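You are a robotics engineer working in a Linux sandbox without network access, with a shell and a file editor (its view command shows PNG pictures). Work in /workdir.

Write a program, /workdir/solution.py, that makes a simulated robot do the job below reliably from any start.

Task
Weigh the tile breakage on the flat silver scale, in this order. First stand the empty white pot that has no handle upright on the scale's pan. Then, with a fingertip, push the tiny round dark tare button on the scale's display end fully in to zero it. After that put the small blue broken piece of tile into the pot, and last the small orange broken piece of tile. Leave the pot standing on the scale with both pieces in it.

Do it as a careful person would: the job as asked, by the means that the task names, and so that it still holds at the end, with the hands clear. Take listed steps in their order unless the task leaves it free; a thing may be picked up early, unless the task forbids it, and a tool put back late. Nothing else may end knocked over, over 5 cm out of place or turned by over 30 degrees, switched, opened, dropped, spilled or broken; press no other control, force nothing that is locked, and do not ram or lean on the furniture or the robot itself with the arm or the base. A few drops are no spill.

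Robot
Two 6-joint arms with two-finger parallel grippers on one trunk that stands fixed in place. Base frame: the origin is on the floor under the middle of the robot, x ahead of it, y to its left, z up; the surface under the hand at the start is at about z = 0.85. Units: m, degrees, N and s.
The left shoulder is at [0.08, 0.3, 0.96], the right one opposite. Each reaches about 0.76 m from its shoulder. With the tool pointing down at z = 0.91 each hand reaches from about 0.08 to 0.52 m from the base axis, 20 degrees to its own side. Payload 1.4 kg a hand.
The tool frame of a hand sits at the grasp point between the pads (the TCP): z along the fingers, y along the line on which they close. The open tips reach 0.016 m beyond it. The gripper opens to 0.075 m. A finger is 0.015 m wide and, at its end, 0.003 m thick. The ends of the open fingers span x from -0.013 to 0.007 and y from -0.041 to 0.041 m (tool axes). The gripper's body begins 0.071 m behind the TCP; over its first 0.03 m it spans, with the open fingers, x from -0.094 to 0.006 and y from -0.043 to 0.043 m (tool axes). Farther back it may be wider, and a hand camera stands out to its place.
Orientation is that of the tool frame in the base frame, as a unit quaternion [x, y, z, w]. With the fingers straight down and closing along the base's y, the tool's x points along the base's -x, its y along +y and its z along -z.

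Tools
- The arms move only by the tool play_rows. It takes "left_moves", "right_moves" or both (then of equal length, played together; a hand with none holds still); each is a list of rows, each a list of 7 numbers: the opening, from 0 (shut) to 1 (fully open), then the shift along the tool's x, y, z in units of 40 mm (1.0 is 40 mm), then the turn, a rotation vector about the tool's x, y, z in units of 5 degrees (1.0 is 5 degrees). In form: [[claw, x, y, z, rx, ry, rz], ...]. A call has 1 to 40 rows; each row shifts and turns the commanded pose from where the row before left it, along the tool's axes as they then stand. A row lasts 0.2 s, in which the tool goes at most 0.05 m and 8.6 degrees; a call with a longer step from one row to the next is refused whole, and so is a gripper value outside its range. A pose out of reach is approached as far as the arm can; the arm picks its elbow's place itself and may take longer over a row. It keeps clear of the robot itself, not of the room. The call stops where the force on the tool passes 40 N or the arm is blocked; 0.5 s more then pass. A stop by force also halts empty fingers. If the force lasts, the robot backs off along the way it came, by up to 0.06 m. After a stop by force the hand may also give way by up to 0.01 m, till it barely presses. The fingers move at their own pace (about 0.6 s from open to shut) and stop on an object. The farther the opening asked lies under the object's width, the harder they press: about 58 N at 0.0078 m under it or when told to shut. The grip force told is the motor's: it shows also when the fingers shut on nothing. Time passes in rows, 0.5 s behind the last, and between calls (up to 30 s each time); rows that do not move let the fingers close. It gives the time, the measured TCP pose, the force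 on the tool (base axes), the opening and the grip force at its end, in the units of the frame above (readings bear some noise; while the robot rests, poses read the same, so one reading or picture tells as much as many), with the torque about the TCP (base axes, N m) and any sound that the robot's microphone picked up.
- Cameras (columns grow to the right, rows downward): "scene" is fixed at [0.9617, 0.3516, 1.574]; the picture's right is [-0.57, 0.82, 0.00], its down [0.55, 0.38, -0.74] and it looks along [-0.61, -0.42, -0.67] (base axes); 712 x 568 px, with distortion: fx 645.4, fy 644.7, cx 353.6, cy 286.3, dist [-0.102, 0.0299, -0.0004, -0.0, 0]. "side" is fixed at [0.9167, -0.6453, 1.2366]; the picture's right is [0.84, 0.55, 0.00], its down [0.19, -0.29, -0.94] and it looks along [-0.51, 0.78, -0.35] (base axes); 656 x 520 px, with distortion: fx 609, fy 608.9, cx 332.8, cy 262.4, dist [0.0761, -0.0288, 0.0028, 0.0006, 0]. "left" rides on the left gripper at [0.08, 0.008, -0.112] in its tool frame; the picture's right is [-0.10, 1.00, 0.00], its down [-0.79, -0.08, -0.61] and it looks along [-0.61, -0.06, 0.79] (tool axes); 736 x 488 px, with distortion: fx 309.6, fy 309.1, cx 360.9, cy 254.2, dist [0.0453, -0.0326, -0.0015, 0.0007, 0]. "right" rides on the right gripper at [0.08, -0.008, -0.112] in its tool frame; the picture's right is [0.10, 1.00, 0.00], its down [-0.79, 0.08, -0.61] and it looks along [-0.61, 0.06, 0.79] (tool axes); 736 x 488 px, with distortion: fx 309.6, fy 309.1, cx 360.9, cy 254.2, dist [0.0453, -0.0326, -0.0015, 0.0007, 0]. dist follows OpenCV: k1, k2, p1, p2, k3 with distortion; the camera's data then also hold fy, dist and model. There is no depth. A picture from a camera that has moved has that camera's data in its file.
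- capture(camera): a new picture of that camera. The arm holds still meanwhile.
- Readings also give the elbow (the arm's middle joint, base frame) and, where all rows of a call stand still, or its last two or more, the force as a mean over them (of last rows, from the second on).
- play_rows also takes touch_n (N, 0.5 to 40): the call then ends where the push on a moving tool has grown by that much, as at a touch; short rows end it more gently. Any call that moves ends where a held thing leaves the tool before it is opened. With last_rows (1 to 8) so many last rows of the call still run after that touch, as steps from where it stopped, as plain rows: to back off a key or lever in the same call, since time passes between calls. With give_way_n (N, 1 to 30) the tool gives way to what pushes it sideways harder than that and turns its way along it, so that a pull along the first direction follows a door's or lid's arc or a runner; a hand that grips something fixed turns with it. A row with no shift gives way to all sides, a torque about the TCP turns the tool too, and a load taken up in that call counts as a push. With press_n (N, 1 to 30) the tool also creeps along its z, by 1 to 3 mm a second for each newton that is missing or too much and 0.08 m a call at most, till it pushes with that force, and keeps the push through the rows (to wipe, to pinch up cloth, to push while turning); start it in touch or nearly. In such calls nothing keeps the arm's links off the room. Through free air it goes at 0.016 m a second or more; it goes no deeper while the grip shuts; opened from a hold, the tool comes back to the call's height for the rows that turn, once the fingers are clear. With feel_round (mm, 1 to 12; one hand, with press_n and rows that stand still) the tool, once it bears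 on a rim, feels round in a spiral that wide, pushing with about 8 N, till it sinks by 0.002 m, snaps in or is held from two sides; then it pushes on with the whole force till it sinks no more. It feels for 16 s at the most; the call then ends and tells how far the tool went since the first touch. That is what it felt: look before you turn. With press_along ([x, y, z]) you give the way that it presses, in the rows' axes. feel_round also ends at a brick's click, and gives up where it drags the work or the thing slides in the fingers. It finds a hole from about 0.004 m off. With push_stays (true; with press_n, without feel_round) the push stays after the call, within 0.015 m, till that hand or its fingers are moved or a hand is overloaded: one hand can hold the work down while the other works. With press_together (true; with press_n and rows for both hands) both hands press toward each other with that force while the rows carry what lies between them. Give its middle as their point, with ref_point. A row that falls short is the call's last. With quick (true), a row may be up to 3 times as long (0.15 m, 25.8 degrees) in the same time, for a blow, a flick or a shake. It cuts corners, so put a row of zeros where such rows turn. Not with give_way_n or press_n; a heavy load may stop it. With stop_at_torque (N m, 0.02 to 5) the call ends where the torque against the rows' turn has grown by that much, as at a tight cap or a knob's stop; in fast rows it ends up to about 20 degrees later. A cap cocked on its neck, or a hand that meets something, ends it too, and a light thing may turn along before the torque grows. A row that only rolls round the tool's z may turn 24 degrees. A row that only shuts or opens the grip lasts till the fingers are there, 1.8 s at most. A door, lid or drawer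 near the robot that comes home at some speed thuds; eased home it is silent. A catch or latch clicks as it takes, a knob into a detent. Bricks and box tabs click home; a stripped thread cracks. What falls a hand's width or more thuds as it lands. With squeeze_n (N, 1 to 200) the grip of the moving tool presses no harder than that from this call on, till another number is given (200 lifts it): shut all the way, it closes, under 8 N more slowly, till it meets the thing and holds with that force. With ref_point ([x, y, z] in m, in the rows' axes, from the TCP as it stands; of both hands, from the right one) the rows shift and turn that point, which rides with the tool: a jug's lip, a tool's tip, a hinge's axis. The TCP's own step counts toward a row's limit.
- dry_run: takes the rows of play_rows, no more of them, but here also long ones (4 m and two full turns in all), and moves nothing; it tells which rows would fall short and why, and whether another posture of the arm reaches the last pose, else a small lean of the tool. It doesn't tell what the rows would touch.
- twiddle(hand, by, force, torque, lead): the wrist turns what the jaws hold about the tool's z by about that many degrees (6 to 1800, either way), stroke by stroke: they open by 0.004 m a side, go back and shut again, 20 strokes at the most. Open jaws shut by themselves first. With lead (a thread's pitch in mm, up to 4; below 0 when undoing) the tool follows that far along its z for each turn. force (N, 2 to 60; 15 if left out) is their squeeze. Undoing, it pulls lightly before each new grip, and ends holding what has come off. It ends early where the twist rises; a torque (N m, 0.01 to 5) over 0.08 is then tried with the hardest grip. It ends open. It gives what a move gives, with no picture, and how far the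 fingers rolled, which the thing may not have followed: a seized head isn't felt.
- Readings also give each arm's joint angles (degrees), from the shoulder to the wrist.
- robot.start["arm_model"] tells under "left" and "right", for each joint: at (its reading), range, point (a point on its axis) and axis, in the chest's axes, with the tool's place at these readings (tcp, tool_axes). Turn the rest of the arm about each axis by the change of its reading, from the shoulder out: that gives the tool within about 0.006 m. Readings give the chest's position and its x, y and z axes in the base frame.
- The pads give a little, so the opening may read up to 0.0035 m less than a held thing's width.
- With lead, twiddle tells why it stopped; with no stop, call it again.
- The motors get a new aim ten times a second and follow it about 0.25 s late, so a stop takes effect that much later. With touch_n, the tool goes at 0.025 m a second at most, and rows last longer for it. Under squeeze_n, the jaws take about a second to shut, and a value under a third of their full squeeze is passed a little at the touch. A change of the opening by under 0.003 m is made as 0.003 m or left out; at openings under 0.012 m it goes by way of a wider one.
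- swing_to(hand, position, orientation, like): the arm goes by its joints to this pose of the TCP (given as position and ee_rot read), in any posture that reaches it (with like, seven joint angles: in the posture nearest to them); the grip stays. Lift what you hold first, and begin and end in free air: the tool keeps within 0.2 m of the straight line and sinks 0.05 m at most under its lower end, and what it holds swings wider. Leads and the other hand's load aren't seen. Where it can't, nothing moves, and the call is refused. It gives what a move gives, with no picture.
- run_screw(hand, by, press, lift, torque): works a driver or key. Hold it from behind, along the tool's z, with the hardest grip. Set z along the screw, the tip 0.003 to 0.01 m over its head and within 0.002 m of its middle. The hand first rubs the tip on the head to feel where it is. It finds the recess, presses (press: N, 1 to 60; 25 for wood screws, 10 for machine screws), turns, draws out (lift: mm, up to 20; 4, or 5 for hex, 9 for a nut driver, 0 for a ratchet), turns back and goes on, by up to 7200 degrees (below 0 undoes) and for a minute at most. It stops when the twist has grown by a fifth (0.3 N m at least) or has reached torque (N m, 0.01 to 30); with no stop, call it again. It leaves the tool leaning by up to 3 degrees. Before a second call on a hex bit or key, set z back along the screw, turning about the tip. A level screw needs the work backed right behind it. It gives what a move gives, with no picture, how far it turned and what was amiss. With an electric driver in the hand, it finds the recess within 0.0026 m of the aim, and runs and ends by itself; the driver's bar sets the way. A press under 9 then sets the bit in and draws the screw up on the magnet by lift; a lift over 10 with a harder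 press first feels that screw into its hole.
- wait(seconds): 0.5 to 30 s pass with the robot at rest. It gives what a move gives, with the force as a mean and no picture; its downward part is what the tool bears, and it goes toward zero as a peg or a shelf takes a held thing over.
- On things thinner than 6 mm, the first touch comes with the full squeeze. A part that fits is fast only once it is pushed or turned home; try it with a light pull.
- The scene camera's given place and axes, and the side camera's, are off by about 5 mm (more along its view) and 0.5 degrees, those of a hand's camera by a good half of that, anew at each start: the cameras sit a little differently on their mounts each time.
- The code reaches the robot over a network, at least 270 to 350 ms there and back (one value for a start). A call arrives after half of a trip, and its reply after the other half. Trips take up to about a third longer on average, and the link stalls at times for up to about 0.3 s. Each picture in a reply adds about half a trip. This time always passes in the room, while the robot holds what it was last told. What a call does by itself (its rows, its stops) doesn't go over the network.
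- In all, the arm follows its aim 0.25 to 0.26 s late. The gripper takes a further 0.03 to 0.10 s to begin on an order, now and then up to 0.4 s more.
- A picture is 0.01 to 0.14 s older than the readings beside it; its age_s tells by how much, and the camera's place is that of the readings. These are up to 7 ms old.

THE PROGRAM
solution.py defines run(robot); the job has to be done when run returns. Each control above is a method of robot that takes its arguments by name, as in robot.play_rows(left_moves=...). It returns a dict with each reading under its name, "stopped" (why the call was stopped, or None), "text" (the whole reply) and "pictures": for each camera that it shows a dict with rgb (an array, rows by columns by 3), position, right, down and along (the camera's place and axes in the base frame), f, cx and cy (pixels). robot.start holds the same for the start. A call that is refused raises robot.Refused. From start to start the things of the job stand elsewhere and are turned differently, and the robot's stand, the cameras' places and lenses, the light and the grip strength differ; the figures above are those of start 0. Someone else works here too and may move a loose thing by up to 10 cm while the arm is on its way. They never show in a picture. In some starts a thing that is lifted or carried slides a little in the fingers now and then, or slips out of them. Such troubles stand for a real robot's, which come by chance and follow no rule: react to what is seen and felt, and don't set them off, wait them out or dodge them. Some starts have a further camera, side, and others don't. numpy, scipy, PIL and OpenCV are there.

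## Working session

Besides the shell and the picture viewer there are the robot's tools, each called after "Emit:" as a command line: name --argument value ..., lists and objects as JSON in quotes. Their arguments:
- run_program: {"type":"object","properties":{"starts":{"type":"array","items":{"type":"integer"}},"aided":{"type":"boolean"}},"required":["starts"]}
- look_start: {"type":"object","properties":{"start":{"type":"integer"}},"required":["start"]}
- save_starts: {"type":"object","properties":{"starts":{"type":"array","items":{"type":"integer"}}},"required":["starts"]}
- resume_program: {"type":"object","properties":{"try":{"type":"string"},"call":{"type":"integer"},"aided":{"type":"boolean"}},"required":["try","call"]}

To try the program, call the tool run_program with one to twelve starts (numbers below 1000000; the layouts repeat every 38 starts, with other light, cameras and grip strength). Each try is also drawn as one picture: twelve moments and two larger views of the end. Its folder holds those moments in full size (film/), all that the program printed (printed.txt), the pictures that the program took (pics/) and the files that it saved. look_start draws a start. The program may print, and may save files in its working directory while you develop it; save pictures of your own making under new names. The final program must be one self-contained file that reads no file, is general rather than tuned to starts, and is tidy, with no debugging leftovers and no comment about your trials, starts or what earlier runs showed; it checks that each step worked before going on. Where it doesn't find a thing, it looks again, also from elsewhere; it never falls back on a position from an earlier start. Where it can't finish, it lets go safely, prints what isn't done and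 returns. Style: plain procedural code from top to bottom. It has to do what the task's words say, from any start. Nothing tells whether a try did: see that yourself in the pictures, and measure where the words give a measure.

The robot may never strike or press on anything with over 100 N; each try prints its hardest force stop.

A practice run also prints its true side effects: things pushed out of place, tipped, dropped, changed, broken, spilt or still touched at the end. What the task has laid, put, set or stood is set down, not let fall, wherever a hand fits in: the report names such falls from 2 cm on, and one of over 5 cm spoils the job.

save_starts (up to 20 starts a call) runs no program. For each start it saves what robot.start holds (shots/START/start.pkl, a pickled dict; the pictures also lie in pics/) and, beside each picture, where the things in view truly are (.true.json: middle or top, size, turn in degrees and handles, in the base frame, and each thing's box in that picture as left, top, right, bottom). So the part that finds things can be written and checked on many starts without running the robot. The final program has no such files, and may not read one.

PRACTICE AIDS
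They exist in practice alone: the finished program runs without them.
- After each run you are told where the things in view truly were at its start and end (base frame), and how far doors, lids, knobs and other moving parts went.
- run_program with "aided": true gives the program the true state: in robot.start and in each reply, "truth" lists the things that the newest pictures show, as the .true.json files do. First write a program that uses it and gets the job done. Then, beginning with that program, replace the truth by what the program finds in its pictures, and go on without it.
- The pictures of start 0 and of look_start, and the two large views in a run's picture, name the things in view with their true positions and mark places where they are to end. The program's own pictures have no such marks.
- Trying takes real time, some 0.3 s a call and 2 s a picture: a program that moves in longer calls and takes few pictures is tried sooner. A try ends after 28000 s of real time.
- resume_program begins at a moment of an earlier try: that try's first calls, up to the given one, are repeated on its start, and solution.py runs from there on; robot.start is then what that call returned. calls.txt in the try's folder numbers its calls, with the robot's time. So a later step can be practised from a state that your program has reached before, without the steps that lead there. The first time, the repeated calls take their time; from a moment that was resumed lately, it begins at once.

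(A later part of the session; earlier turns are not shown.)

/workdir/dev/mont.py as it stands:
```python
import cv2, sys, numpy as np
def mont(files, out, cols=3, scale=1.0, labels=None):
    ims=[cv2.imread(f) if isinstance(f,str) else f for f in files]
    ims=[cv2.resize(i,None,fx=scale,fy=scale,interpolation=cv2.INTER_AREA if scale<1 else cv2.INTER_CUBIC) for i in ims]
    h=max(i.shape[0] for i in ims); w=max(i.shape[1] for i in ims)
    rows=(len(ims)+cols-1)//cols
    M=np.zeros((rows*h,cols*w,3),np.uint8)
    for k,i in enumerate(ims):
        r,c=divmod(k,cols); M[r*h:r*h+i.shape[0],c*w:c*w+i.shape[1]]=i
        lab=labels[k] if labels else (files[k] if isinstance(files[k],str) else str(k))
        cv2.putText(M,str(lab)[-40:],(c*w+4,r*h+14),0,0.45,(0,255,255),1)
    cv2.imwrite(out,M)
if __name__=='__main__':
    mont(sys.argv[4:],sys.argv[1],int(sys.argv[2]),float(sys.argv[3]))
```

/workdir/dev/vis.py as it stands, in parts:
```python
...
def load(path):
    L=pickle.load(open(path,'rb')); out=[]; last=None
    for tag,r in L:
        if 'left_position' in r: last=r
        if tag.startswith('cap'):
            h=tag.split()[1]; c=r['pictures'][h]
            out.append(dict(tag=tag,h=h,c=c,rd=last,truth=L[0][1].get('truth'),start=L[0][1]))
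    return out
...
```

```bash
cd /workdir; cat src/30_vision.py; cat dev/e3.py dev/wrap.py
```

```text
# ---------------------------------------------------------------- pictures

def make_view(picture):
    """An undistorted picture with its camera. The fourth channel marks usable pixels."""
    lens = np.array([[picture["f"], 0, picture["cx"]],
                     [0, picture.get("fy", picture["f"]), picture["cy"]], [0, 0, 1.0]])
    distortion = np.array(picture.get("dist", np.zeros(5)), float)
    rgb = cv2.undistort(picture["rgb"], lens, distortion)
    usable = cv2.undistort(np.ones(rgb.shape[:2], np.float32), lens, distortion) > 0.99
    usable = cv2.erode(usable.astype(np.uint8), np.ones((5, 5), np.uint8), borderValue=0)
    red, green, blue = cv2.split(np.log(cv2.GaussianBlur(rgb.astype(np.float32), (0, 0), 0.7) + 15))
    channels = np.dstack([(red + green + blue) / 3, green - 0.6 * red - 0.4 * blue, red - blue, usable])
    axes = Rotation.from_matrix(np.array([picture[k] for k in ("right", "down", "along")]).T)
    return SimpleNamespace(channels=channels.astype(np.float32), lens=lens, axes=axes.as_matrix(),
                           position=np.array(picture["position"]), tool=None)


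def pixels(view, points):
    seen = (points - view.position) @ view.axes @ view.lens.T
    return seen[..., :2] / np.maximum(seen[..., 2:], 1e-3)


def sample(view, at):
    return cv2.remap(view.channels, np.clip(at, -9, 9999).astype(np.float32), None, cv2.INTER_LINEAR)


def calibrate_mount(rig, hand, view):
    """Find how the hand's camera truly sits, from where it shows the fingers."""
    position, axes = tool_pose(rig, hand)
    local = SimpleNamespace(channels=view.channels, lens=view.lens, axes=axes.T @ view.axes,
                            position=axes.T @ (view.position - position))
    outline = finger_outline(gap(rig, hand))
    shifts = grid(0.01, 0.00125, np.arange(-0.01, 0.0101, 0.00125))
    start = np.r_[shifts[scores(local, outline, np.zeros(6), shifts, 2.5).argmax()], 0, 0, 0]
    pose, quality = refine(local, outline, start, np.zeros(6), np.full(6, 0.003))
    if quality > rig.mounts[hand].quality:
        rig.mounts[hand] = SimpleNamespace(pose=pose, quality=quality)


def look(rig, camera):
    """A new view. A hand's camera is corrected for its mount, and the gripper is masked."""
    view = make_view(rig.robot.capture(camera=camera)["pictures"][camera])
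    if camera not in rig.arms:
        return view
    if rig.mounts[camera].quality < 0.95 and gap(rig, camera) > OPEN - 0.001:
        calibrate_mount(rig, camera, view)
    position, axes = view.tool = tool_pose(rig, camera)
    mount = rig.mounts[camera].pose
    correction = axes @ axes_of(mount).T @ axes.T
    view.axes = correction @ view.axes
    view.position = position + correction @ (view.position - position - axes @ mount[:3])
    half = gap(rig, camera) / 2
    root = [[0.007, 0.024, -0.045], [0.007, 0.025, -0.066], [-0.06, 0, -0.066], [-0.06, 0.025, -0.066]]
    body = [[x, y, z] for x, z in ((0.007, -0.056), (-0.09, -0.066), (0.03, -0.09)) for y in (0.01, -half)]
    mask = np.zeros(view.channels.shape[:2], np.uint8)
    for part in (FINGER[1:6], np.r_[FINGER[[1, 5]], root], np.array(body)):
        for side in (-1, 1):
            corners = pixels(view, (part + [0, half, 0]) * [1, side, 1] @ axes.T + position)
            cv2.fillConvexPoly(mask, cv2.convexHull(np.round(corners).astype(np.int32)), 1)
    view.channels[..., 3] *= 1 - cv2.dilate(mask, np.ones((7, 7), np.uint8))
    return view


# ---------------------------------------------------------------- outlines
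# An outline is a function of the eye's place in the thing's own axes. It lists marks:
# (kind, point, direction of the line there, a point on the line's inner side, weight).

def line(kind, corners, inside, spacing, weight=1.0):
    marks = []
    for a, b in zip(corners[:-1], corners[1:]):
        count = max(1, round(np.linalg.norm(b - a) / spacing))
        marks += [(kind, a + (i + 0.5) / count * (b - a), b - a, inside, weight) for i in range(count)]
    return marks


def arc(middle, radius, first=0.0, last=2 * np.pi, count=16):
    angles = np.linspace(first, last, count + 1)
    radius = radius / np.cos((last - first) / count / 2)
    return middle + radius * np.c_[np.cos(angles), np.sin(angles), 0 * angles]


def finger_outline(opening):
    marks = []
    for side in (-1, 1):
        corners = (FINGER + [0, opening / 2, 0]) * [1, side, 1]
        for part, weight in ((corners[:3], 1), (corners[2:4], 3), (corners[3:], 1)):
            marks += line("finger", part, corners.mean(0), 0.004, weight)
    return lambda eye: marks


def pot_outline(eye):
    outer = POT_RIM + 0.0014
    towards = np.arctan2(eye[1], eye[0])
    spread = np.arccos(np.clip((outer + POT_TAPER * eye[2]) / np.hypot(eye[0], eye[1]), -1, 0.98))
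    marks = line("ridge", arc(0 * UP, POT_RIM, count=48), 0 * UP, 1)
    for angle in (towards - spread, towards + spread):
        out = np.array([np.cos(angle), np.sin(angle), 0])
        flank = [out * (outer - POT_TAPER * depth) - depth * UP for depth in (0.008, 0.1)]
        marks += line("edge", flank, -0.05 * UP, 0.008, 0.6)
    foot = arc(-0.1114 * UP, 0.0432, towards - 0.8 * spread, towards + 0.8 * spread, 12)
    return marks + line("bright", foot, -0.08 * UP, 1, 0.8)


def button_outline(eye):
    return line("dark", arc(0 * UP, BUTTON_RADIUS), 0 * UP, 1, 1.5)


def scale_outline(eye):
    rounding = 0.018
    corners = np.vstack([
        arc(SCALE_MIDDLE + np.r_[signs * (SCALE_HALF - rounding), -0.0024], rounding,
            k * np.pi / 2, (k + 1) * np.pi / 2, 3)
        for k, signs in enumerate(np.array([[1, 1], [-1, 1], [-1, -1], [1, -1]]))])
    return (button_outline(eye) + line("green", DISPLAY[[0, 1, 2, 3, 0]], DISPLAY.mean(0), 0.005)
            + line("edge", np.r_[corners, corners[:1]], SCALE_MIDDLE, 0.012, 0.5))


def piece_outline(colour):
    def outline(eye):
        following, down = np.roll(PIECE, -1, 0), -PIECE_HEIGHT * UP
        facing = np.sum(unit(np.cross(following - PIECE, UP)) * unit(eye - PIECE), 1) > 0.03
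        marks = []
        for i, (a, b) in enumerate(zip(PIECE, following)):
            if facing[i]:
                marks += line("crease", [a, b], 0 * UP, 0.004, 0.6)
                marks += line(colour, [a + down, b + down], down / 2, 0.004)
            else:
                marks += line(colour, [a, b], down / 2, 0.004)
            if facing[i] != facing[i - 1]:
                marks += line(colour, [a, a + down], down / 2, 0.004)
        return marks
    return outline


# ---------------------------------------------------------------- fitting outlines

def draw_marks(view, outline, pose):
    """An outline's marks in a view, with their outward normals in the picture."""
    kinds, *rest = zip(*outline((view.position - pose[:3]) @ axes_of(pose)))
    points, directions, insides, weights = (np.array(values, float) for values in rest)
    at = pixels(view, placed(pose, points))
    normals = unit(pixels(view, placed(pose, points + 1e-4 * unit(directions))) - at)[:, ::-1] * [1, -1]
    normals[np.sum(normals * (at - pixels(view, placed(pose, insides))), 1) < 0] *= -1
    distance = np.linalg.norm(pose[:3] - view.position)
    return SimpleNamespace(kinds=np.array(kinds), gains=np.array([GAINS[k] for k in kinds], np.float32),
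                           points=points, weights=weights, at=at, normals=normals,
                           ridge_width=np.clip(0.0024 * view.lens[0, 0] / distance, 2, 4))


def strength(view, marks, at, width):
    """How clearly each mark shows at these pixels (1 is clear), and whether it can be seen."""
    ridge_mark = marks.kinds == "ridge"
    across = marks.normals * np.where(ridge_mark, max(width, marks.ridge_width), width)[:, None]
    inner, middle, outer = (sample(view, at + side * across) for side in (-1, 0, 1))
    step = np.sum((inner - outer)[..., :3] * marks.gains, -1)
    beside = (np.maximum(inner, outer) + (inner + outer) / 2)[..., 0] / 2
    ridge = (middle[..., 0] - beside) * marks.gains[:, 0]
    value = np.where(marks.kinds == "edge", np.abs(step), np.where(ridge_mark, ridge, step))
    value = np.where(marks.kinds == "crease", np.maximum(np.abs(step) / 2, 2 * ridge), value)
    visible = np.minimum(inner[..., 3], outer[..., 3]) > 0.99
    return np.maximum(value, 0) * visible, visible


def scores(view, outline, pose, shifts, width):
    """How well the outline fits at each shift of the pose."""
    marks = draw_marks(view, outline, pose)
    value, visible = strength(view, marks, pixels(view, placed(pose, marks.points) + shifts[:, None]), width)
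    return np.where(visible, np.minimum(value, 1), 0.2) @ marks.weights / marks.weights.sum()


def nearest_lines(view, marks, reach):
    """For each mark: pixels to the best line near it, its clearness, and whether it is in sight."""
    offsets = np.arange(-2 * reach, 2 * reach + 0.01, 0.5)
    value, visible = strength(view, marks, marks.at + offsets[:, None, None] * marks.normals, 1.2)
    inner = value[1:-1]
    peaks = (inner >= value[:-2]) & (inner > value[2:]) & visible[:-2] & visible[2:]
    merit = peaks * np.minimum(inner, np.sqrt(inner)) * np.exp(-0.5 * (offsets[1:-1, None] / reach) ** 2)
    best, each = merit.argmax(0) + 1, np.arange(value.shape[1])
    a, b, c = (value[best + k, each] for k in (-1, 0, 1))
    offset = offsets[best] + 0.25 * np.clip((c - a) / np.maximum(2 * b - a - c, 1e-6), -1, 1)
    return offset, np.minimum(b, 1) * (merit.max(0) > 0), visible[len(offsets) // 2]


def refine(view, outline, pose, prior, spread, reaches=(6, 3.5, 2, 1.5)):
    """Pull the outline onto the picture's lines. Returns the pose and a quality from 0 to 1."""
    for reach in reaches:
        marks = draw_marks(view, outline, pose)
        offset, clearness, _ = nearest_lines(view, marks, reach)
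        moved = [pixels(view, placed(pose + 1e-5 * d, marks.points)) - marks.at for d in np.eye(6)]
        jacobian = np.sum(np.array(moved) * marks.normals, 2).T / 1e-5
        change = np.zeros(6)
        for _ in range(4):
            weight = marks.weights * clearness / (1 + (2 * (offset - jacobian @ change) / reach) ** 2)
            change = np.linalg.solve(jacobian.T @ (weight[:, None] * jacobian) + np.diag(spread ** -2.0),
                                     jacobian.T @ (weight * offset) + (prior - pose) / spread ** 2)
        pose = pose + change
    marks = draw_marks(view, outline, pose)
    offset, clearness, visible = nearest_lines(view, marks, 1.5)
    support = marks.weights @ (clearness * np.exp(-0.5 * (offset / 1.2) ** 2))
    return pose, support / max(marks.weights @ visible, 0.6 * marks.weights.sum())


def fit(view, outline, guess, half=0.024, yaws=(0.0,)):
    """Find a thing within `half` of a guess. Returns its pose and the fit's quality."""
    by_hand = view.tool is not None
    spread = np.array([0.05, 0.05, 0.012, 0.2, 0.05, 0.05] if by_hand else [0.05, 0.05, 0.003, 0.2, 0.01, 0.01])
    shifts = grid(half, 0.003, np.arange(-0.012, 0.013, 0.006) if by_hand else (0.0,))
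    starts = []
    for yaw in yaws:
        start = guess + [0, 0, 0, yaw, 0, 0]
        score = scores(view, outline, start, shifts, 3.0 if by_hand else 2.0)
        starts += [(score[k], start + np.r_[shifts[k], 0, 0, 0]) for k in np.argsort(-score)[:3]]
    starts = [start for _, start in sorted(starts, key=lambda entry: -entry[0])[:5]]
    best = max((refine(view, outline, start, np.r_[guess[:3], start[3], guess[4:]], spread) for start in starts),
               key=lambda result: result[1])
    jolts = np.random.default_rng(0).normal(size=(8 if by_hand else 0, 6)) * [0.001, 0.001, 0.001, 0.03, 0.04, 0.04]
    for jolt in jolts:
        again = refine(view, outline, best[0] + jolt, np.r_[guess[:3], best[0][3], guess[4:]], spread)
        best = max(best, again, key=lambda result: result[1])
    return best


def levelled(view, pose):
    """A pose seen by a hand, turned about the TCP so that it stands level."""
    tcp = view.tool[0]
    return np.r_[tcp + lean_of(pose).T @ (pose[:3] - tcp), pose[3], 0, 0]


def make_rig(robot):
    rig = SimpleNamespace(robot=robot, reading=robot.start, arms={}, command={}, opening={}, mounts={})
    for hand in ("left", "right"):
        rig.arms[hand] = arm_of(robot.start, hand)
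        rig.command[hand] = tool_pose(rig, hand)
        rig.opening[hand] = OPEN
        rig.mounts[hand] = SimpleNamespace(pose=np.zeros(6), quality=0.0)
    return rig
def st(rig,h,tag):
    p,R=tool_pose(rig,h); dbg(tag,'p',p,'lag',np.round((p-rig.command[h][0])*1000,1),'F',rig.reading[h+'_wrist_force'],'gap',gap(rig,h),rig.reading[h+'_gripper_force'],rig.reading['text'].split('chest axes')[1].split('\n')[1:])
def park(rig,h):
    p=np.array([0.28,0.45 if h=='left' else -0.45,1.04]); move(rig,h,p,easy_axes(rig,h,p))
def up(rig,h,z=1.04):
    p=np.r_[tool_pose(rig,h)[0][:2],z]; move(rig,h,p,easy_axes(rig,h,p))
def along(a): return np.array([np.cos(a),np.sin(a),0])
def run(robot):
    rig=make_rig(robot); tr=robot.start['truth']
    get=lambda n:[t for t in tr if t['name']==n]
    pot=np.r_[get('mixing pot')[0]['centre'][:2],0.965,0,0,0]
    scale=np.r_[get('kitchen scale tare button')[0]['centre'][:2],0.868,0,0,0]
    for h in ('left','right'): up(rig,h); park(rig,h)
    h='left'
    goal=placed(scale,PAN_MIDDLE+[-0.01,0,POT_HEIGHT])
    p=pot[:3]-0.08*along(bearing(rig,h,pot))+0.09*UP; move(rig,h,p,easy_axes(rig,h,p,20))
    v=look(rig,h); ps,q=fit(v,pot_outline,pot); pot=levelled(v,ps); dbg('pot',pot,ps[4:],q,rig.mounts[h].quality)
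    tilt=least_tilt(rig,h,[goal+0.015*UP,pot[:3]+0.03*UP],30); dbg('tilt',np.degrees(tilt))
    hd=bearing(rig,h,pot); side=along(hd+np.pi/2)
    off=side*POT_RIM+along(hd)*0.004-0.008*UP
    set_fingers(rig,h,0.04)
    move(rig,h,pot[:3]+off+0.045*UP,tool_axes(hd,tilt)); st(rig,h,'hover')
    v=look(rig,h); ps,q=fit(v,pot_outline,pot,0.012); pot=levelled(v,ps); dbg('pot',pot,ps[4:],q)
    R=lean_of(ps)@tool_axes(hd,tilt)
    settle(rig,h,pot[:3]+off+0.02*UP,R,0.002); st(rig,h,'near')
    settle(rig,h,pot[:3]+off,R,0.002,touch_n=8); st(rig,h,'at'); look(rig,h)
    set_fingers(rig,h,0,squeeze_n=30); st(rig,h,'shut'); look(rig,h); look(rig,'side')
    p0=tool_pose(rig,h)[0]
    move(rig,h,p0+0.043*UP,step=0.01); st(rig,h,'lifted'); look(rig,h); look(rig,'side')
    dh=bearing(rig,h,goal)-hd; tg=goal+turn(dh*UP)@off+(pot[2]-0.965)*UP
    move(rig,h,tg+0.025*UP,turn(dh*UP)@R,step=0.015); st(rig,h,'over'); look(rig,h); look(rig,'side')
    move(rig,h,tg-0.015*UP,step=0.003,touch_n=4); st(rig,h,'down'); dbg('tg',tg); look(rig,'side')
    set_fingers(rig,h,0.03); st(rig,h,'open')
    move(rig,h,tool_pose(rig,h)[0]+0.045*UP-0.01*along(hd+dh),step=0.01); st(rig,h,'off')
    p=tool_pose(rig,h)[0]+0.02*UP-0.1*along(hd+dh); move(rig,h,p); park(rig,h)
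    h='right'
    p=scale[:3]-0.03*along(bearing(rig,h,scale))+0.14*UP; move(rig,h,p,easy_axes(rig,h,p,25))
    v=look(rig,h); ps,q=fit(v,scale_outline,scale); scale=levelled(v,ps); dbg('scale',scale,ps[4:],q)
    set_fingers(rig,h,0)
    R=tool_axes(bearing(rig,h,scale),np.radians(35))
    move(rig,h,scale[:3]-R@TIP+0.03*UP,R); st(rig,h,'hover')
    v=look(rig,h); ps,q=fit(v,scale_outline,scale,0.012); scale=levelled(v,ps); dbg('scale',scale,ps[4:],q)
    settle(rig,h,scale[:3]-R@TIP+0.012*UP,R); st(rig,h,'near')
    v=look(rig,h); ps,q=fit(v,scale_outline,scale,0.006); scale=levelled(v,ps); dbg('scale',scale,ps[4:],q,'tip',v.tool[0]+v.tool[1]@TIP-scale[:3])
    play(rig,h,-0.025*UP,np.zeros(3),0.003,touch_n=6); st(rig,h,'pressed')
    v=look(rig,h); ps,q=fit(v,scale_outline,scale,0.006); scale=levelled(v,ps); dbg('scale',scale,ps[4:],q,'tip',v.tool[0]+v.tool[1]@TIP-scale[:3])
    move(rig,h,tool_pose(rig,h)[0]+0.05*UP); look(rig,h); up(rig,h); park(rig,h); look(rig,'scene')


# ---- development wrapper
import pickle as _pk, time as _tm
_LOG=[]
_NOTES=[]
def dbg(*a):
    _NOTES.append(f'[{len(_LOG)}] '+' '.join(str(np.round(x,4).tolist()) if isinstance(x,(np.ndarray,float)) else str(x) for x in a))
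class _Spy:
    def __init__(s,r): s._r=r; s.start=r.start; s.Refused=r.Refused
    def __getattr__(s,n):
        f=getattr(s._r,n)
        def g(**k):
            r=f(**k); _LOG.append((n,k,r))
            if r.get('stopped'): dbg('STOPPED',r['stopped'])
            return r
        return g
_run=run
def run(robot):
    _LOG.append(('start',{},robot.start))
    try: _run(_Spy(robot))
    finally:
        _pk.dump(_LOG,open('log.pkl','wb')); open('notes.txt','w').write('\n'.join(_NOTES)+'\n')
```

```bash
cd /workdir; ls runs/005_start0 runs/005_start0/pics; cat runs/005_start0/notes.txt; cat runs/005_start0/calls.txt | cut -c1-200
```

```text
runs/005_start0:
calls.txt
film
film.png
log.pkl
notes.txt
pics
printed.txt
solution.py

runs/005_start0/pics:
000_left.json
000_left.png
000_right.json
000_right.png
000_scene.json
000_scene.png
000_side.json
000_side.png
008_left.json
008_left.png
011_left.json
011_left.png
017_left.json
017_left.png
020_left.json
020_left.png
021_side.json
021_side.png
023_left.json
023_left.png
024_side.json
024_side.png
027_left.json
027_left.png
028_side.json
028_side.png
030_side.json
030_side.png
038_right.json
038_right.png
042_right.json
042_right.png
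044_right.json
044_right.png
047_right.json
047_right.png
049_right.json
049_right.png
053_scene.json
053_scene.png
[7] pot [0.5428, 0.2249, 0.9672, 0.0, 0.0, 0.0] [0.0076, -0.0262] 0.9164 0.9705
[7] tilt 44.0
[9] hover p [0.5555, 0.2742, 1.0004] lag [1.0, 0.5, -3.8] F [-0.1, -0.9, 0.4] gap 0.04 0.0 []
[10] pot [0.5448, 0.2257, 0.9692, 0.0, 0.0, 0.0] [-0.0019, -0.0297] 0.7527
[11] near p [0.5563, 0.2739, 0.9798] lag [0.9, -0.0, -5.2] F [2.7, -0.1, 0.0] gap 0.04 0.0 []
[14] at p [0.5563, 0.2743, 0.96] lag [1.0, -0.6, 5.2] F [-5.2, 0.7, -0.7] gap 0.04 0.1 []
[16] shut p [0.5568, 0.2741, 0.9602] lag [1.5, -0.8, 5.4] F [-2.2, -0.3, 0.8] gap 0.0056 29.3 []
[19] lifted p [0.5544, 0.2736, 0.9958] lag [-2.4, -0.5, -7.4] F [-4.2, -0.4, -3.0] gap 0.0055 30.1 []
[22] over p [0.5789, -0.007, 1.0032] lag [-1.5, 4.7, -1.0] F [-10.3, 5.9, -3.9] gap 0.0055 29.5 []
[25] STOPPED stopped in row 3 (left hand): the force on the tool changed by as much as was asked; the commanded pose now lies on the row's line, as far along as the tool got
[25] down p [0.5774, -0.0051, 0.997] lag [0.0, 0.0, 0.0] F [-3.4, 3.0, -3.2] gap 0.0055 29.3 ["stopped in row 3 (left hand): the force on the tool changed by as much as was asked; the commanded pose now lies on the row's line, as far along as the tool got"]
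[25] tg [0.5804, -0.0117, 0.9792]
[27] open p [0.5775, -0.0049, 0.9971] lag [0.1, 0.2, 0.1] F [-3.8, 2.1, -2.6] gap 0.0295 0.0 []
[28] off p [0.5721, -0.0011, 1.0416] lag [2.7, -2.0, -0.5] F [-3.0, 1.4, -0.9] gap 0.0295 0.1 []
[32] scale [0.4555, -0.1087, 0.8615, -0.0102, 0.0, 0.0] [0.0191, 0.0415] 0.8338
[34] hover p [0.452, -0.1074, 0.9088] lag [-0.7, 2.7, 1.1] F [3.0, 2.3, 1.9] gap 0.0 42.3 []
[35] scale [0.4544, -0.1096, 0.8637, -0.0197, 0.0, 0.0] [0.0092, 0.044] 0.8093
[36] near p [0.4507, -0.1108, 0.8922] lag [-1.5, 2.9, 1.4] F [-2.8, -1.4, 0.8] gap 0.0 41.8 []
[37] scale [0.4538, -0.11, 0.8637, -0.0213, 0.0, 0.0] [0.0095, 0.0436] 0.7792 tip [-0.0003, 0.0006, 0.0123]
[38] STOPPED stopped in row 8 (right hand): the force on the tool changed by as much as was asked; the commanded pose now lies on the row's line, as far along as the tool got
[38] pressed p [0.4513, -0.111, 0.8812] lag [0.0, 0.0, 0.0] F [-1.6, -0.1, 0.7] gap 0.0 41.8 ['heard: click', "stopped in row 8 (right hand): the force on the tool changed by as much as was asked; the commanded pose now lies on the row's line, as far along as the tool got"]
[39] scale [0.4534, -0.1101, 0.8636, -0.0218, 0.0, 0.0] [0.0113, 0.0426] 0.7785 tip [0.0009, 0.0005, 0.0014]
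1 2.1 s play_rows
2 4.5 s play_rows
3 6.7 s play_rows
4 9.3 s play_rows
5 12.5 s play_rows
6 12.8 s capture
7 14.7 s play_rows
8 16.5 s play_rows
9 16.8 s capture
10 18.2 s play_rows
11 19.8 s play_rows
12 20.8 s play_rows
13 21.8 s play_rows
14 22.1 s capture
15 25.1 s play_rows
16 25.4 s capture
17 25.8 s capture
18 27.8 s play_rows
19 28.1 s capture
20 28.5 s capture
21 33.5 s play_rows
22 33.8 s capture
23 34.2 s capture
24 35.7 s play_rows
25 36.0 s capture
26 37.8 s play_rows
27 39.6 s play_rows
28 41.1 s play_rows
29 45.5 s play_rows
30 49.5 s play_rows
31 49.8 s capture
32 51.9 s play_rows
33 53.8 s play_rows
34 54.1 s capture
35 55.5 s play_rows
36 55.8 s capture
37 58.5 s play_rows
38 58.8 s capture
39 60.4 s play_rows
40 60.7 s capture
41 62.8 s play_rows
42 66.8 s play_rows
43 67.0 s capture
```

```bash
cd /workdir; P=runs/005_start0/pics; python3 dev/mont.py dev/m1.png 3 0.8 $P/017_left.png $P/020_left.png $P/021_side.png $P/023_left.png $P/024_side.png $P/027_left.png $P/028_side.png $P/030_side.png $P/053_scene.png; cat runs/005_start0/printed.txt | tail -30
```

```text
(no output)
```

View /workdir/dev/m1.png

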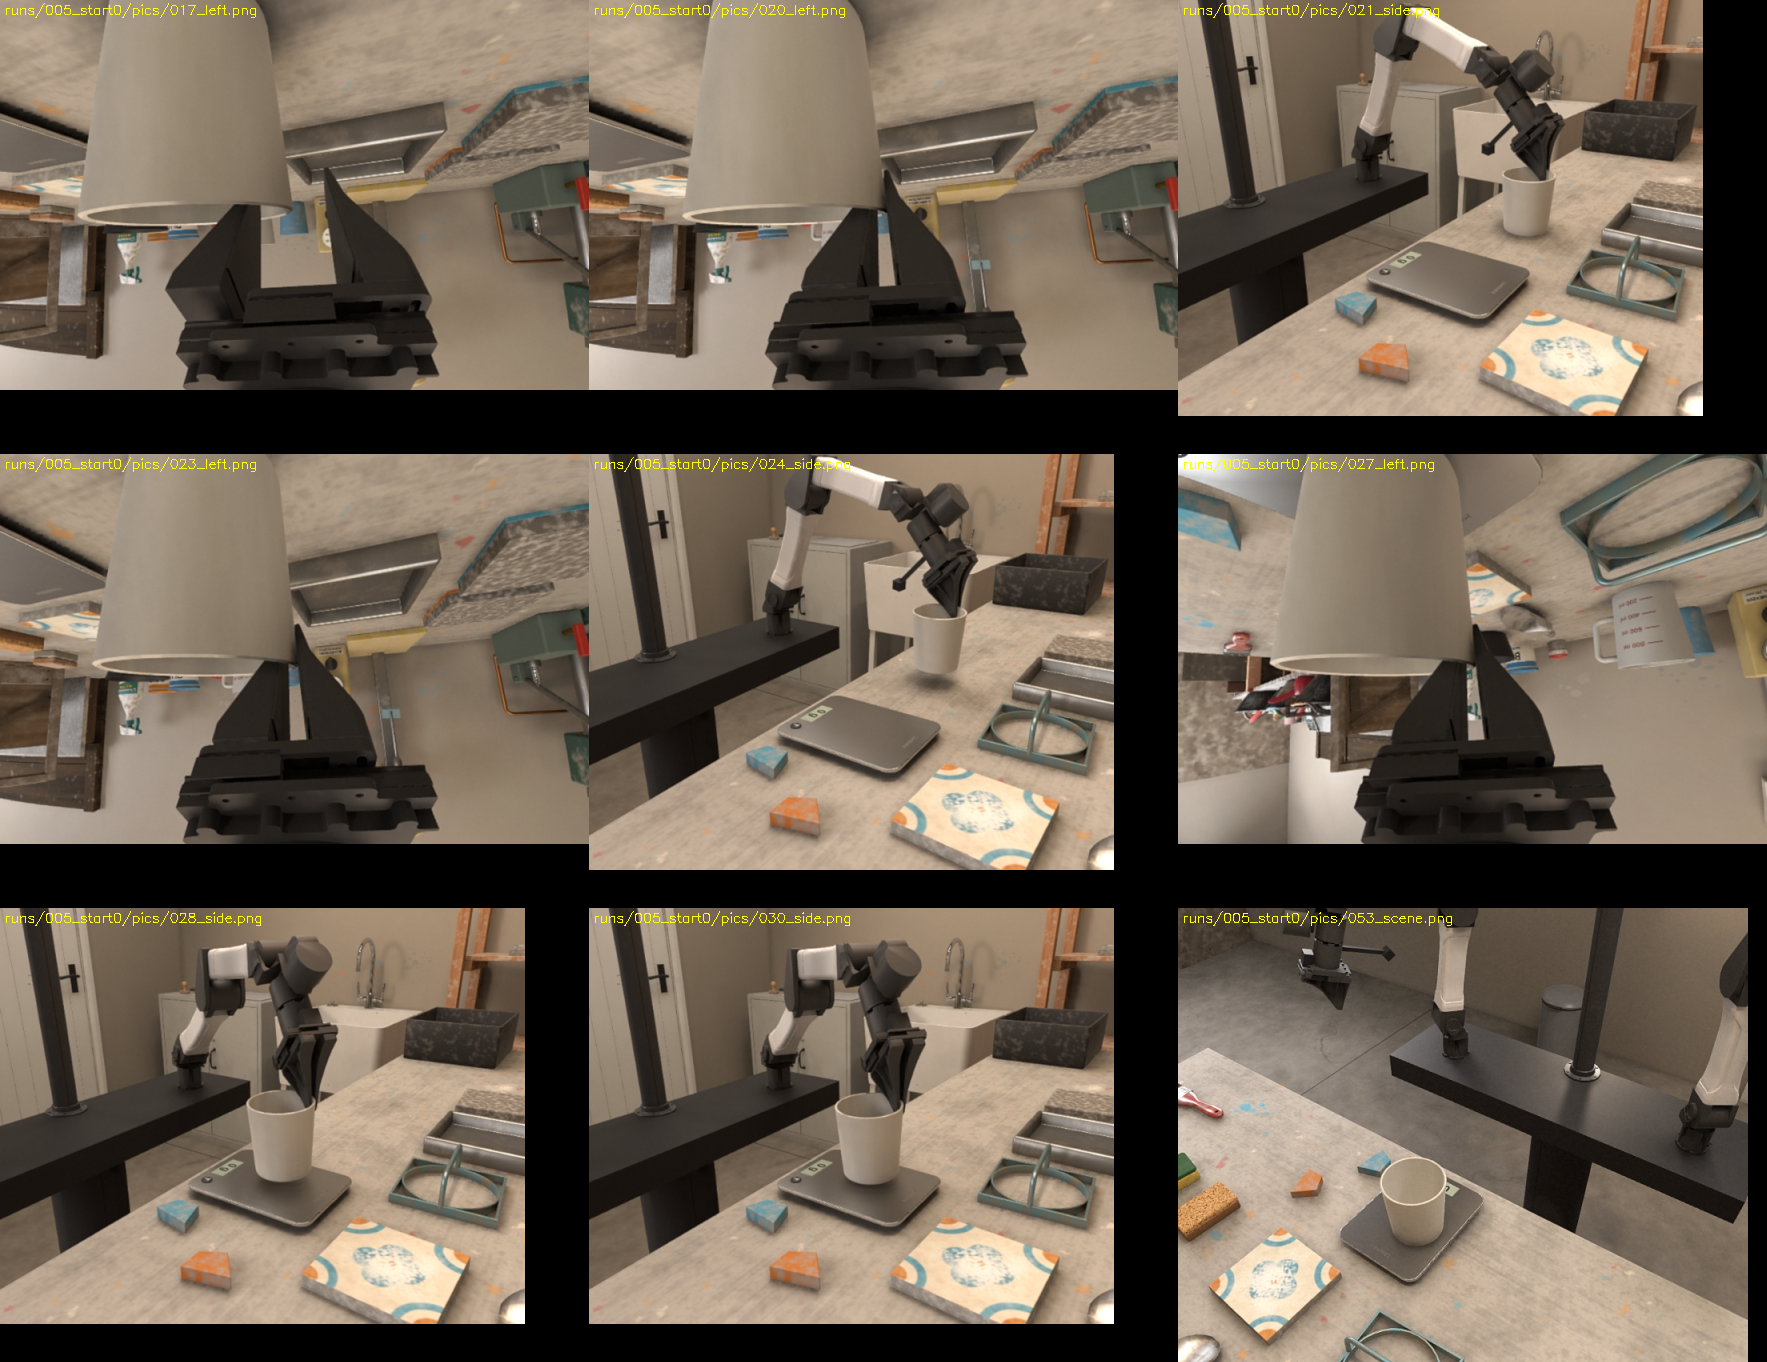

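```bash
cd /workdir; P=runs/005_start0/pics; python3 dev/mont.py dev/m1.png 2 1.0 $P/038_right.png $P/044_right.png $P/047_right.png $P/049_right.png; python3 - <<'E'
import pickle
L=pickle.load(open('runs/005_start0/log.pkl','rb'))
for i,(n,k,r) in enumerate(L):
    if 'truth' in r and r['truth']:
        print(i,n,[(t['name'],{a:b for a,b in t.items() if a not in('name','size','box')}) for t in r['truth'] if t['name'] in('mixing pot','kitchen scale tare button')])
E
```

```text
0 start [('mixing pot', {'centre': [0.544, 0.225, 0.908], 'yaw': -106.0, 'tilt': 0, 'foot_top_z': [0.85, 0.965]}), ('kitchen scale tare button', {'centre': [0.454, -0.105, 0.869], 'handles': [[0.454, -0.105, 0.871]], 'moves': 'slides', 'axis': [0.0, 0.0, -1.0], 'now': -0.0, 'shut_open': [0.0, 0.002]})]
1 play_rows [('mixing pot', {'centre': [0.544, 0.225, 0.908], 'yaw': -106.0, 'tilt': 0, 'foot_top_z': [0.85, 0.965]}), ('kitchen scale tare button', {'centre': [0.454, -0.105, 0.869], 'handles': [[0.454, -0.105, 0.871]], 'moves': 'slides', 'axis': [0.0, 0.0, -1.0], 'now': -0.0, 'shut_open': [0.0, 0.002]})]
2 play_rows [('mixing pot', {'centre': [0.544, 0.225, 0.908], 'yaw': -106.0, 'tilt': 0, 'foot_top_z': [0.85, 0.965]}), ('kitchen scale tare button', {'centre': [0.454, -0.105, 0.869], 'handles': [[0.454, -0.105, 0.871]], 'moves': 'slides', 'axis': [0.0, 0.0, -1.0], 'now': -0.0, 'shut_open': [0.0, 0.002]})]
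3 play_rows [('mixing pot', {'centre': [0.544, 0.225, 0.908], 'yaw': -106.0, 'tilt': 0, 'foot_top_z': [0.85, 0.965]}), ('kitchen scale tare button', {'centre': [0.454, -0.105, 0.869], 'handles': [[0.454, -0.105, 0.871]], 'moves': 'slides', 'axis': [0.0, 0.0, -1.0], 'now': -0.0, 'shut_open': [0.0, 0.002]})]
4 play_rows [('mixing pot', {'centre': [0.544, 0.225, 0.908], 'yaw': -106.0, 'tilt': 0, 'foot_top_z': [0.85, 0.965]}), ('kitchen scale tare button', {'centre': [0.454, -0.105, 0.869], 'handles': [[0.454, -0.105, 0.871]], 'moves': 'slides', 'axis': [0.0, 0.0, -1.0], 'now': -0.0, 'shut_open': [0.0, 0.002]})]
5 play_rows [('mixing pot', {'centre': [0.544, 0.225, 0.908], 'yaw': -106.0, 'tilt': 0, 'foot_top_z': [0.85, 0.965]}), ('kitchen scale tare button', {'centre': [0.454, -0.105, 0.869], 'handles': [[0.454, -0.105, 0.871]], 'moves': 'slides', 'axis': [0.0, 0.0, -1.0], 'now': -0.0, 'shut_open': [0.0, 0.002]})]
6 capture [('mixing pot', {'centre': [0.544, 0.225, 0.908], 'yaw': -106.0, 'tilt': 0, 'foot_top_z': [0.85, 0.965]}), ('kitchen scale tare button', {'centre': [0.454, -0.105, 0.869], 'handles': [[0.454, -0.105, 0.871]], 'moves': 'slides', 'axis': [0.0, 0.0, -1.0], 'now': -0.0, 'shut_open': [0.0, 0.002]})]
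7 play_rows [('mixing pot', {'centre': [0.544, 0.225, 0.908], 'yaw': -106.0, 'tilt': 0, 'foot_top_z': [0.85, 0.965]}), ('kitchen scale tare button', {'centre': [0.454, -0.105, 0.869], 'handles': [[0.454, -0.105, 0.871]], 'moves': 'slides', 'axis': [0.0, 0.0, -1.0], 'now': -0.0, 'shut_open': [0.0, 0.002]})]
8 play_rows [('mixing pot', {'centre': [0.544, 0.225, 0.908], 'yaw': -106.0, 'tilt': 0, 'foot_top_z': [0.85, 0.965]}), ('kitchen scale tare button', {'centre': [0.454, -0.105, 0.869], 'handles': [[0.454, -0.105, 0.871]], 'moves': 'slides', 'axis': [0.0, 0.0, -1.0], 'now': -0.0, 'shut_open': [0.0, 0.002]})]
9 capture [('mixing pot', {'centre': [0.544, 0.225, 0.908], 'yaw': -106.0, 'tilt': 0, 'foot_top_z': [0.85, 0.965]}), ('kitchen scale tare button', {'centre': [0.454, -0.105, 0.869], 'handles': [[0.454, -0.105, 0.871]], 'moves': 'slides', 'axis': [0.0, 0.0, -1.0], 'now': -0.0, 'shut_open': [0.0, 0.002]})]
10 play_rows [('mixing pot', {'centre': [0.544, 0.225, 0.908], 'yaw': -106.0, 'tilt': 0, 'foot_top_z': [0.85, 0.965]}), ('kitchen scale tare button', {'centre': [0.454, -0.105, 0.869], 'handles': [[0.454, -0.105, 0.871]], 'moves': 'slides', 'axis': [0.0, 0.0, -1.0], 'now': -0.0, 'shut_open': [0.0, 0.002]})]
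11 play_rows [('mixing pot', {'centre': [0.544, 0.225, 0.908], 'yaw': -106.0, 'tilt': 0, 'foot_top_z': [0.85, 0.965]}), ('kitchen scale tare button', {'centre': [0.454, -0.105, 0.869], 'handles': [[0.454, -0.105, 0.871]], 'moves': 'slides', 'axis': [0.0, 0.0, -1.0], 'now': -0.0, 'shut_open': [0.0, 0.002]})]
12 play_rows [('mixing pot', {'centre': [0.544, 0.225, 0.908], 'yaw': -106.0, 'tilt': 0, 'foot_top_z': [0.85, 0.965]}), ('kitchen scale tare button', {'centre': [0.454, -0.105, 0.869], 'handles': [[0.454, -0.105, 0.871]], 'moves': 'slides', 'axis': [0.0, 0.0, -1.0], 'now': -0.0, 'shut_open': [0.0, 0.002]})]
13 play_rows [('mixing pot', {'centre': [0.544, 0.225, 0.908], 'yaw': -106.0, 'tilt': 0, 'foot_top_z': [0.85, 0.965]}), ('kitchen scale tare button', {'centre': [0.454, -0.105, 0.869], 'handles': [[0.454, -0.105, 0.871]], 'moves': 'slides', 'axis': [0.0, 0.0, -1.0], 'now': -0.0, 'shut_open': [0.0, 0.002]})]
14 capture [('mixing pot', {'centre': [0.544, 0.225, 0.908], 'yaw': -106.0, 'tilt': 0, 'foot_top_z': [0.85, 0.965]}), ('kitchen scale tare button', {'centre': [0.454, -0.105, 0.869], 'handles': [[0.454, -0.105, 0.871]], 'moves': 'slides', 'axis': [0.0, 0.0, -1.0], 'now': -0.0, 'shut_open': [0.0, 0.002]})]
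15 play_rows [('mixing pot', {'centre': [0.55, 0.227, 0.908], 'yaw': -100.0, 'tilt': 1, 'foot_top_z': [0.85, 0.966]}), ('kitchen scale tare button', {'centre': [0.454, -0.105, 0.869], 'handles': [[0.454, -0.105, 0.871]], 'moves': 'slides', 'axis': [0.0, 0.0, -1.0], 'now': -0.0, 'shut_open': [0.0, 0.002]})]
16 capture [('mixing pot', {'centre': [0.55, 0.227, 0.908], 'yaw': -100.0, 'tilt': 1, 'foot_top_z': [0.85, 0.966]}), ('kitchen scale tare button', {'centre': [0.454, -0.105, 0.869], 'handles': [[0.454, -0.105, 0.871]], 'moves': 'slides', 'axis': [0.0, 0.0, -1.0], 'now': -0.0, 'shut_open': [0.0, 0.002]})]
17 capture [('mixing pot', {'centre': [0.55, 0.227, 0.908], 'yaw': -100.0, 'tilt': 1, 'foot_top_z': [0.85, 0.966]}), ('kitchen scale tare button', {'centre': [0.454, -0.105, 0.869], 'handles': [[0.454, -0.105, 0.871]], 'moves': 'slides', 'axis': [0.0, 0.0, -1.0], 'now': -0.0, 'shut_open': [0.0, 0.002]})]
18 play_rows [('mixing pot', {'centre': [0.546, 0.229, 0.942], 'yaw': -101.0, 'tilt': 3, 'foot_top_z': [0.881, 1.003]}), ('kitchen scale tare button', {'centre': [0.454, -0.105, 0.869], 'handles': [[0.454, -0.105, 0.871]], 'moves': 'slides', 'axis': [0.0, 0.0, -1.0], 'now': -0.0, 'shut_open': [0.0, 0.002]})]
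19 capture [('mixing pot', {'centre': [0.546, 0.229, 0.942], 'yaw': -101.0, 'tilt': 3, 'foot_top_z': [0.881, 1.003]}), ('kitchen scale tare button', {'centre': [0.454, -0.105, 0.869], 'handles': [[0.454, -0.105, 0.871]], 'moves': 'slides', 'axis': [0.0, 0.0, -1.0], 'now': -0.0, 'shut_open': [0.0, 0.002]})]
20 capture [('mixing pot', {'centre': [0.546, 0.229, 0.942], 'yaw': -101.0, 'tilt': 3, 'foot_top_z': [0.881, 1.003]}), ('kitchen scale tare button', {'centre': [0.454, -0.105, 0.869], 'handles': [[0.454, -0.105, 0.871]], 'moves': 'slides', 'axis': [0.0, 0.0, -1.0], 'now': -0.0, 'shut_open': [0.0, 0.002]})]
21 play_rows [('mixing pot', {'centre': [0.554, -0.039, 0.945], 'yaw': -127.0, 'tilt': 3, 'foot_top_z': [0.884, 1.006]}), ('kitchen scale tare button', {'centre': [0.454, -0.105, 0.869], 'handles': [[0.454, -0.105, 0.871]], 'moves': 'slides', 'axis': [0.0, 0.0, -1.0], 'now': -0.0, 'shut_open': [0.0, 0.002]})]
22 capture [('mixing pot', {'centre': [0.554, -0.039, 0.945], 'yaw': -127.0, 'tilt': 3, 'foot_top_z': [0.884, 1.006]}), ('kitchen scale tare button', {'centre': [0.454, -0.105, 0.869], 'handles': [[0.454, -0.105, 0.871]], 'moves': 'slides', 'axis': [0.0, 0.0, -1.0], 'now': -0.0, 'shut_open': [0.0, 0.002]})]
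23 capture [('mixing pot', {'centre': [0.554, -0.039, 0.945], 'yaw': -127.0, 'tilt': 3, 'foot_top_z': [0.883, 1.006]}), ('kitchen scale tare button', {'centre': [0.454, -0.105, 0.869], 'handles': [[0.454, -0.105, 0.871]], 'moves': 'slides', 'axis': [0.0, 0.0, -1.0], 'now': -0.0, 'shut_open': [0.0, 0.002]})]
24 play_rows [('mixing pot', {'centre': [0.551, -0.037, 0.938], 'yaw': -127.0, 'tilt': 4, 'foot_top_z': [0.876, 1.001]}), ('kitchen scale tare button', {'centre': [0.454, -0.105, 0.869], 'handles': [[0.454, -0.105, 0.871]], 'moves': 'slides', 'axis': [0.0, 0.0, -1.0], 'now': -0.0, 'shut_open': [0.0, 0.002]})]
25 capture [('mixing pot', {'centre': [0.551, -0.037, 0.938], 'yaw': -127.0, 'tilt': 4, 'foot_top_z': [0.876, 1.001]}), ('kitchen scale tare button', {'centre': [0.454, -0.105, 0.869], 'handles': [[0.454, -0.105, 0.871]], 'moves': 'slides', 'axis': [0.0, 0.0, -1.0], 'now': -0.0, 'shut_open': [0.0, 0.002]})]
26 play_rows [('mixing pot', {'centre': [0.554, -0.029, 0.926], 'yaw': -128.0, 'tilt': 0, 'foot_top_z': [0.868, 0.983]}), ('kitchen scale tare button', {'centre': [0.454, -0.105, 0.869], 'handles': [[0.454, -0.105, 0.871]], 'moves': 'slides', 'axis': [0.0, 0.0, -1.0], 'now': -0.0, 'shut_open': [0.0, 0.002]})]
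27 play_rows [('mixing pot', {'centre': [0.554, -0.029, 0.926], 'yaw': -128.0, 'tilt': 0, 'foot_top_z': [0.868, 0.983]}), ('kitchen scale tare button', {'centre': [0.454, -0.105, 0.869], 'handles': [[0.454, -0.105, 0.871]], 'moves': 'slides', 'axis': [0.0, 0.0, -1.0], 'now': -0.0, 'shut_open': [0.0, 0.002]})]
28 play_rows [('mixing pot', {'centre': [0.554, -0.029, 0.926], 'yaw': -128.0, 'tilt': 0, 'foot_top_z': [0.868, 0.983]}), ('kitchen scale tare button', {'centre': [0.454, -0.105, 0.869], 'handles': [[0.454, -0.105, 0.871]], 'moves': 'slides', 'axis': [0.0, 0.0, -1.0], 'now': -0.0, 'shut_open': [0.0, 0.002]})]
29 play_rows [('mixing pot', {'centre': [0.554, -0.029, 0.926], 'yaw': -128.0, 'tilt': 0, 'foot_top_z': [0.868, 0.983]}), ('kitchen scale tare button', {'centre': [0.454, -0.105, 0.869], 'handles': [[0.454, -0.105, 0.871]], 'moves': 'slides', 'axis': [0.0, 0.0, -1.0], 'now': -0.0, 'shut_open': [0.0, 0.002]})]
30 play_rows [('mixing pot', {'centre': [0.554, -0.029, 0.926], 'yaw': -128.0, 'tilt': 0, 'foot_top_z': [0.868, 0.983]}), ('kitchen scale tare button', {'centre': [0.454, -0.105, 0.869], 'handles': [[0.454, -0.105, 0.871]], 'moves': 'slides', 'axis': [0.0, 0.0, -1.0], 'now': -0.0, 'shut_open': [0.0, 0.002]})]
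31 capture [('mixing pot', {'centre': [0.554, -0.029, 0.926], 'yaw': -128.0, 'tilt': 0, 'foot_top_z': [0.868, 0.983]}), ('kitchen scale tare button', {'centre': [0.454, -0.105, 0.869], 'handles': [[0.454, -0.105, 0.871]], 'moves': 'slides', 'axis': [0.0, 0.0, -1.0], 'now': -0.0, 'shut_open': [0.0, 0.002]})]
32 play_rows [('mixing pot', {'centre': [0.554, -0.029, 0.926], 'yaw': -128.0, 'tilt': 0, 'foot_top_z': [0.868, 0.983]}), ('kitchen scale tare button', {'centre': [0.454, -0.105, 0.869], 'handles': [[0.454, -0.105, 0.871]], 'moves': 'slides', 'axis': [0.0, 0.0, -1.0], 'now': -0.0, 'shut_open': [0.0, 0.002]})]
33 play_rows [('mixing pot', {'centre': [0.554, -0.029, 0.926], 'yaw': -128.0, 'tilt': 0, 'foot_top_z': [0.868, 0.983]}), ('kitchen scale tare button', {'centre': [0.454, -0.105, 0.869], 'handles': [[0.454, -0.105, 0.871]], 'moves': 'slides', 'axis': [0.0, 0.0, -1.0], 'now': -0.0, 'shut_open': [0.0, 0.002]})]
34 capture [('mixing pot', {'centre': [0.554, -0.029, 0.926], 'yaw': -128.0, 'tilt': 0, 'foot_top_z': [0.868, 0.983]}), ('kitchen scale tare button', {'centre': [0.454, -0.105, 0.869], 'handles': [[0.454, -0.105, 0.871]], 'moves': 'slides', 'axis': [0.0, 0.0, -1.0], 'now': -0.0, 'shut_open': [0.0, 0.002]})]
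35 play_rows [('mixing pot', {'centre': [0.554, -0.029, 0.926], 'yaw': -128.0, 'tilt': 0, 'foot_top_z': [0.868, 0.983]}), ('kitchen scale tare button', {'centre': [0.454, -0.105, 0.869], 'handles': [[0.454, -0.105, 0.871]], 'moves': 'slides', 'axis': [0.0, 0.0, -1.0], 'now': -0.0, 'shut_open': [0.0, 0.002]})]
36 capture [('mixing pot', {'centre': [0.554, -0.029, 0.926], 'yaw': -128.0, 'tilt': 0, 'foot_top_z': [0.868, 0.983]}), ('kitchen scale tare button', {'centre': [0.454, -0.105, 0.869], 'handles': [[0.454, -0.105, 0.871]], 'moves': 'slides', 'axis': [0.0, 0.0, -1.0], 'now': -0.0, 'shut_open': [0.0, 0.002]})]
37 play_rows [('mixing pot', {'centre': [0.554, -0.029, 0.926], 'yaw': -128.0, 'tilt': 0, 'foot_top_z': [0.868, 0.983]}), ('kitchen scale tare button', {'centre': [0.454, -0.105, 0.868], 'handles': [[0.454, -0.105, 0.87]], 'moves': 'slides', 'axis': [0.0, 0.0, -1.0], 'now': 0.0006, 'shut_open': [0.0, 0.002]})]
38 capture [('mixing pot', {'centre': [0.554, -0.029, 0.926], 'yaw': -128.0, 'tilt': 0, 'foot_top_z': [0.868, 0.983]}), ('kitchen scale tare button', {'centre': [0.454, -0.105, 0.869], 'handles': [[0.454, -0.105, 0.87]], 'moves': 'slides', 'axis': [0.0, 0.0, -1.0], 'now': 0.0005, 'shut_open': [0.0, 0.002]})]
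39 play_rows [('mixing pot', {'centre': [0.554, -0.029, 0.926], 'yaw': -128.0, 'tilt': 0, 'foot_top_z': [0.868, 0.983]}), ('kitchen scale tare button', {'centre': [0.454, -0.105, 0.869], 'handles': [[0.454, -0.105, 0.871]], 'moves': 'slides', 'axis': [0.0, 0.0, -1.0], 'now': -0.0, 'shut_open': [0.0, 0.002]})]
40 capture [('mixing pot', {'centre': [0.554, -0.029, 0.926], 'yaw': -128.0, 'tilt': 0, 'foot_top_z': [0.868, 0.983]}), ('kitchen scale tare button', {'centre': [0.454, -0.105, 0.869], 'handles': [[0.454, -0.105, 0.871]], 'moves': 'slides', 'axis': [0.0, 0.0, -1.0], 'now': -0.0, 'shut_open': [0.0, 0.002]})]
41 play_rows [('mixing pot', {'centre': [0.554, -0.029, 0.926], 'yaw': -128.0, 'tilt': 0, 'foot_top_z': [0.868, 0.983]}), ('kitchen scale tare button', {'centre': [0.454, -0.105, 0.869], 'handles': [[0.454, -0.105, 0.871]], 'moves': 'slides', 'axis': [0.0, 0.0, -1.0], 'now': -0.0, 'shut_open': [0.0, 0.002]})]
42 play_rows [('mixing pot', {'centre': [0.554, -0.029, 0.926], 'yaw': -128.0, 'tilt': 0, 'foot_top_z': [0.868, 0.983]}), ('kitchen scale tare button', {'centre': [0.454, -0.105, 0.869], 'handles': [[0.454, -0.105, 0.871]], 'moves': 'slides', 'axis': [0.0, 0.0, -1.0], 'now': -0.0, 'shut_open': [0.0, 0.002]})]
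43 capture [('mixing pot', {'centre': [0.554, -0.029, 0.926], 'yaw': -128.0, 'tilt': 0, 'foot_top_z': [0.868, 0.983]}), ('kitchen scale tare button', {'centre': [0.454, -0.105, 0.869], 'handles': [[0.454, -0.105, 0.871]], 'moves': 'slides', 'axis': [0.0, 0.0, -1.0], 'now': -0.0, 'shut_open': [0.0, 0.002]})]
```

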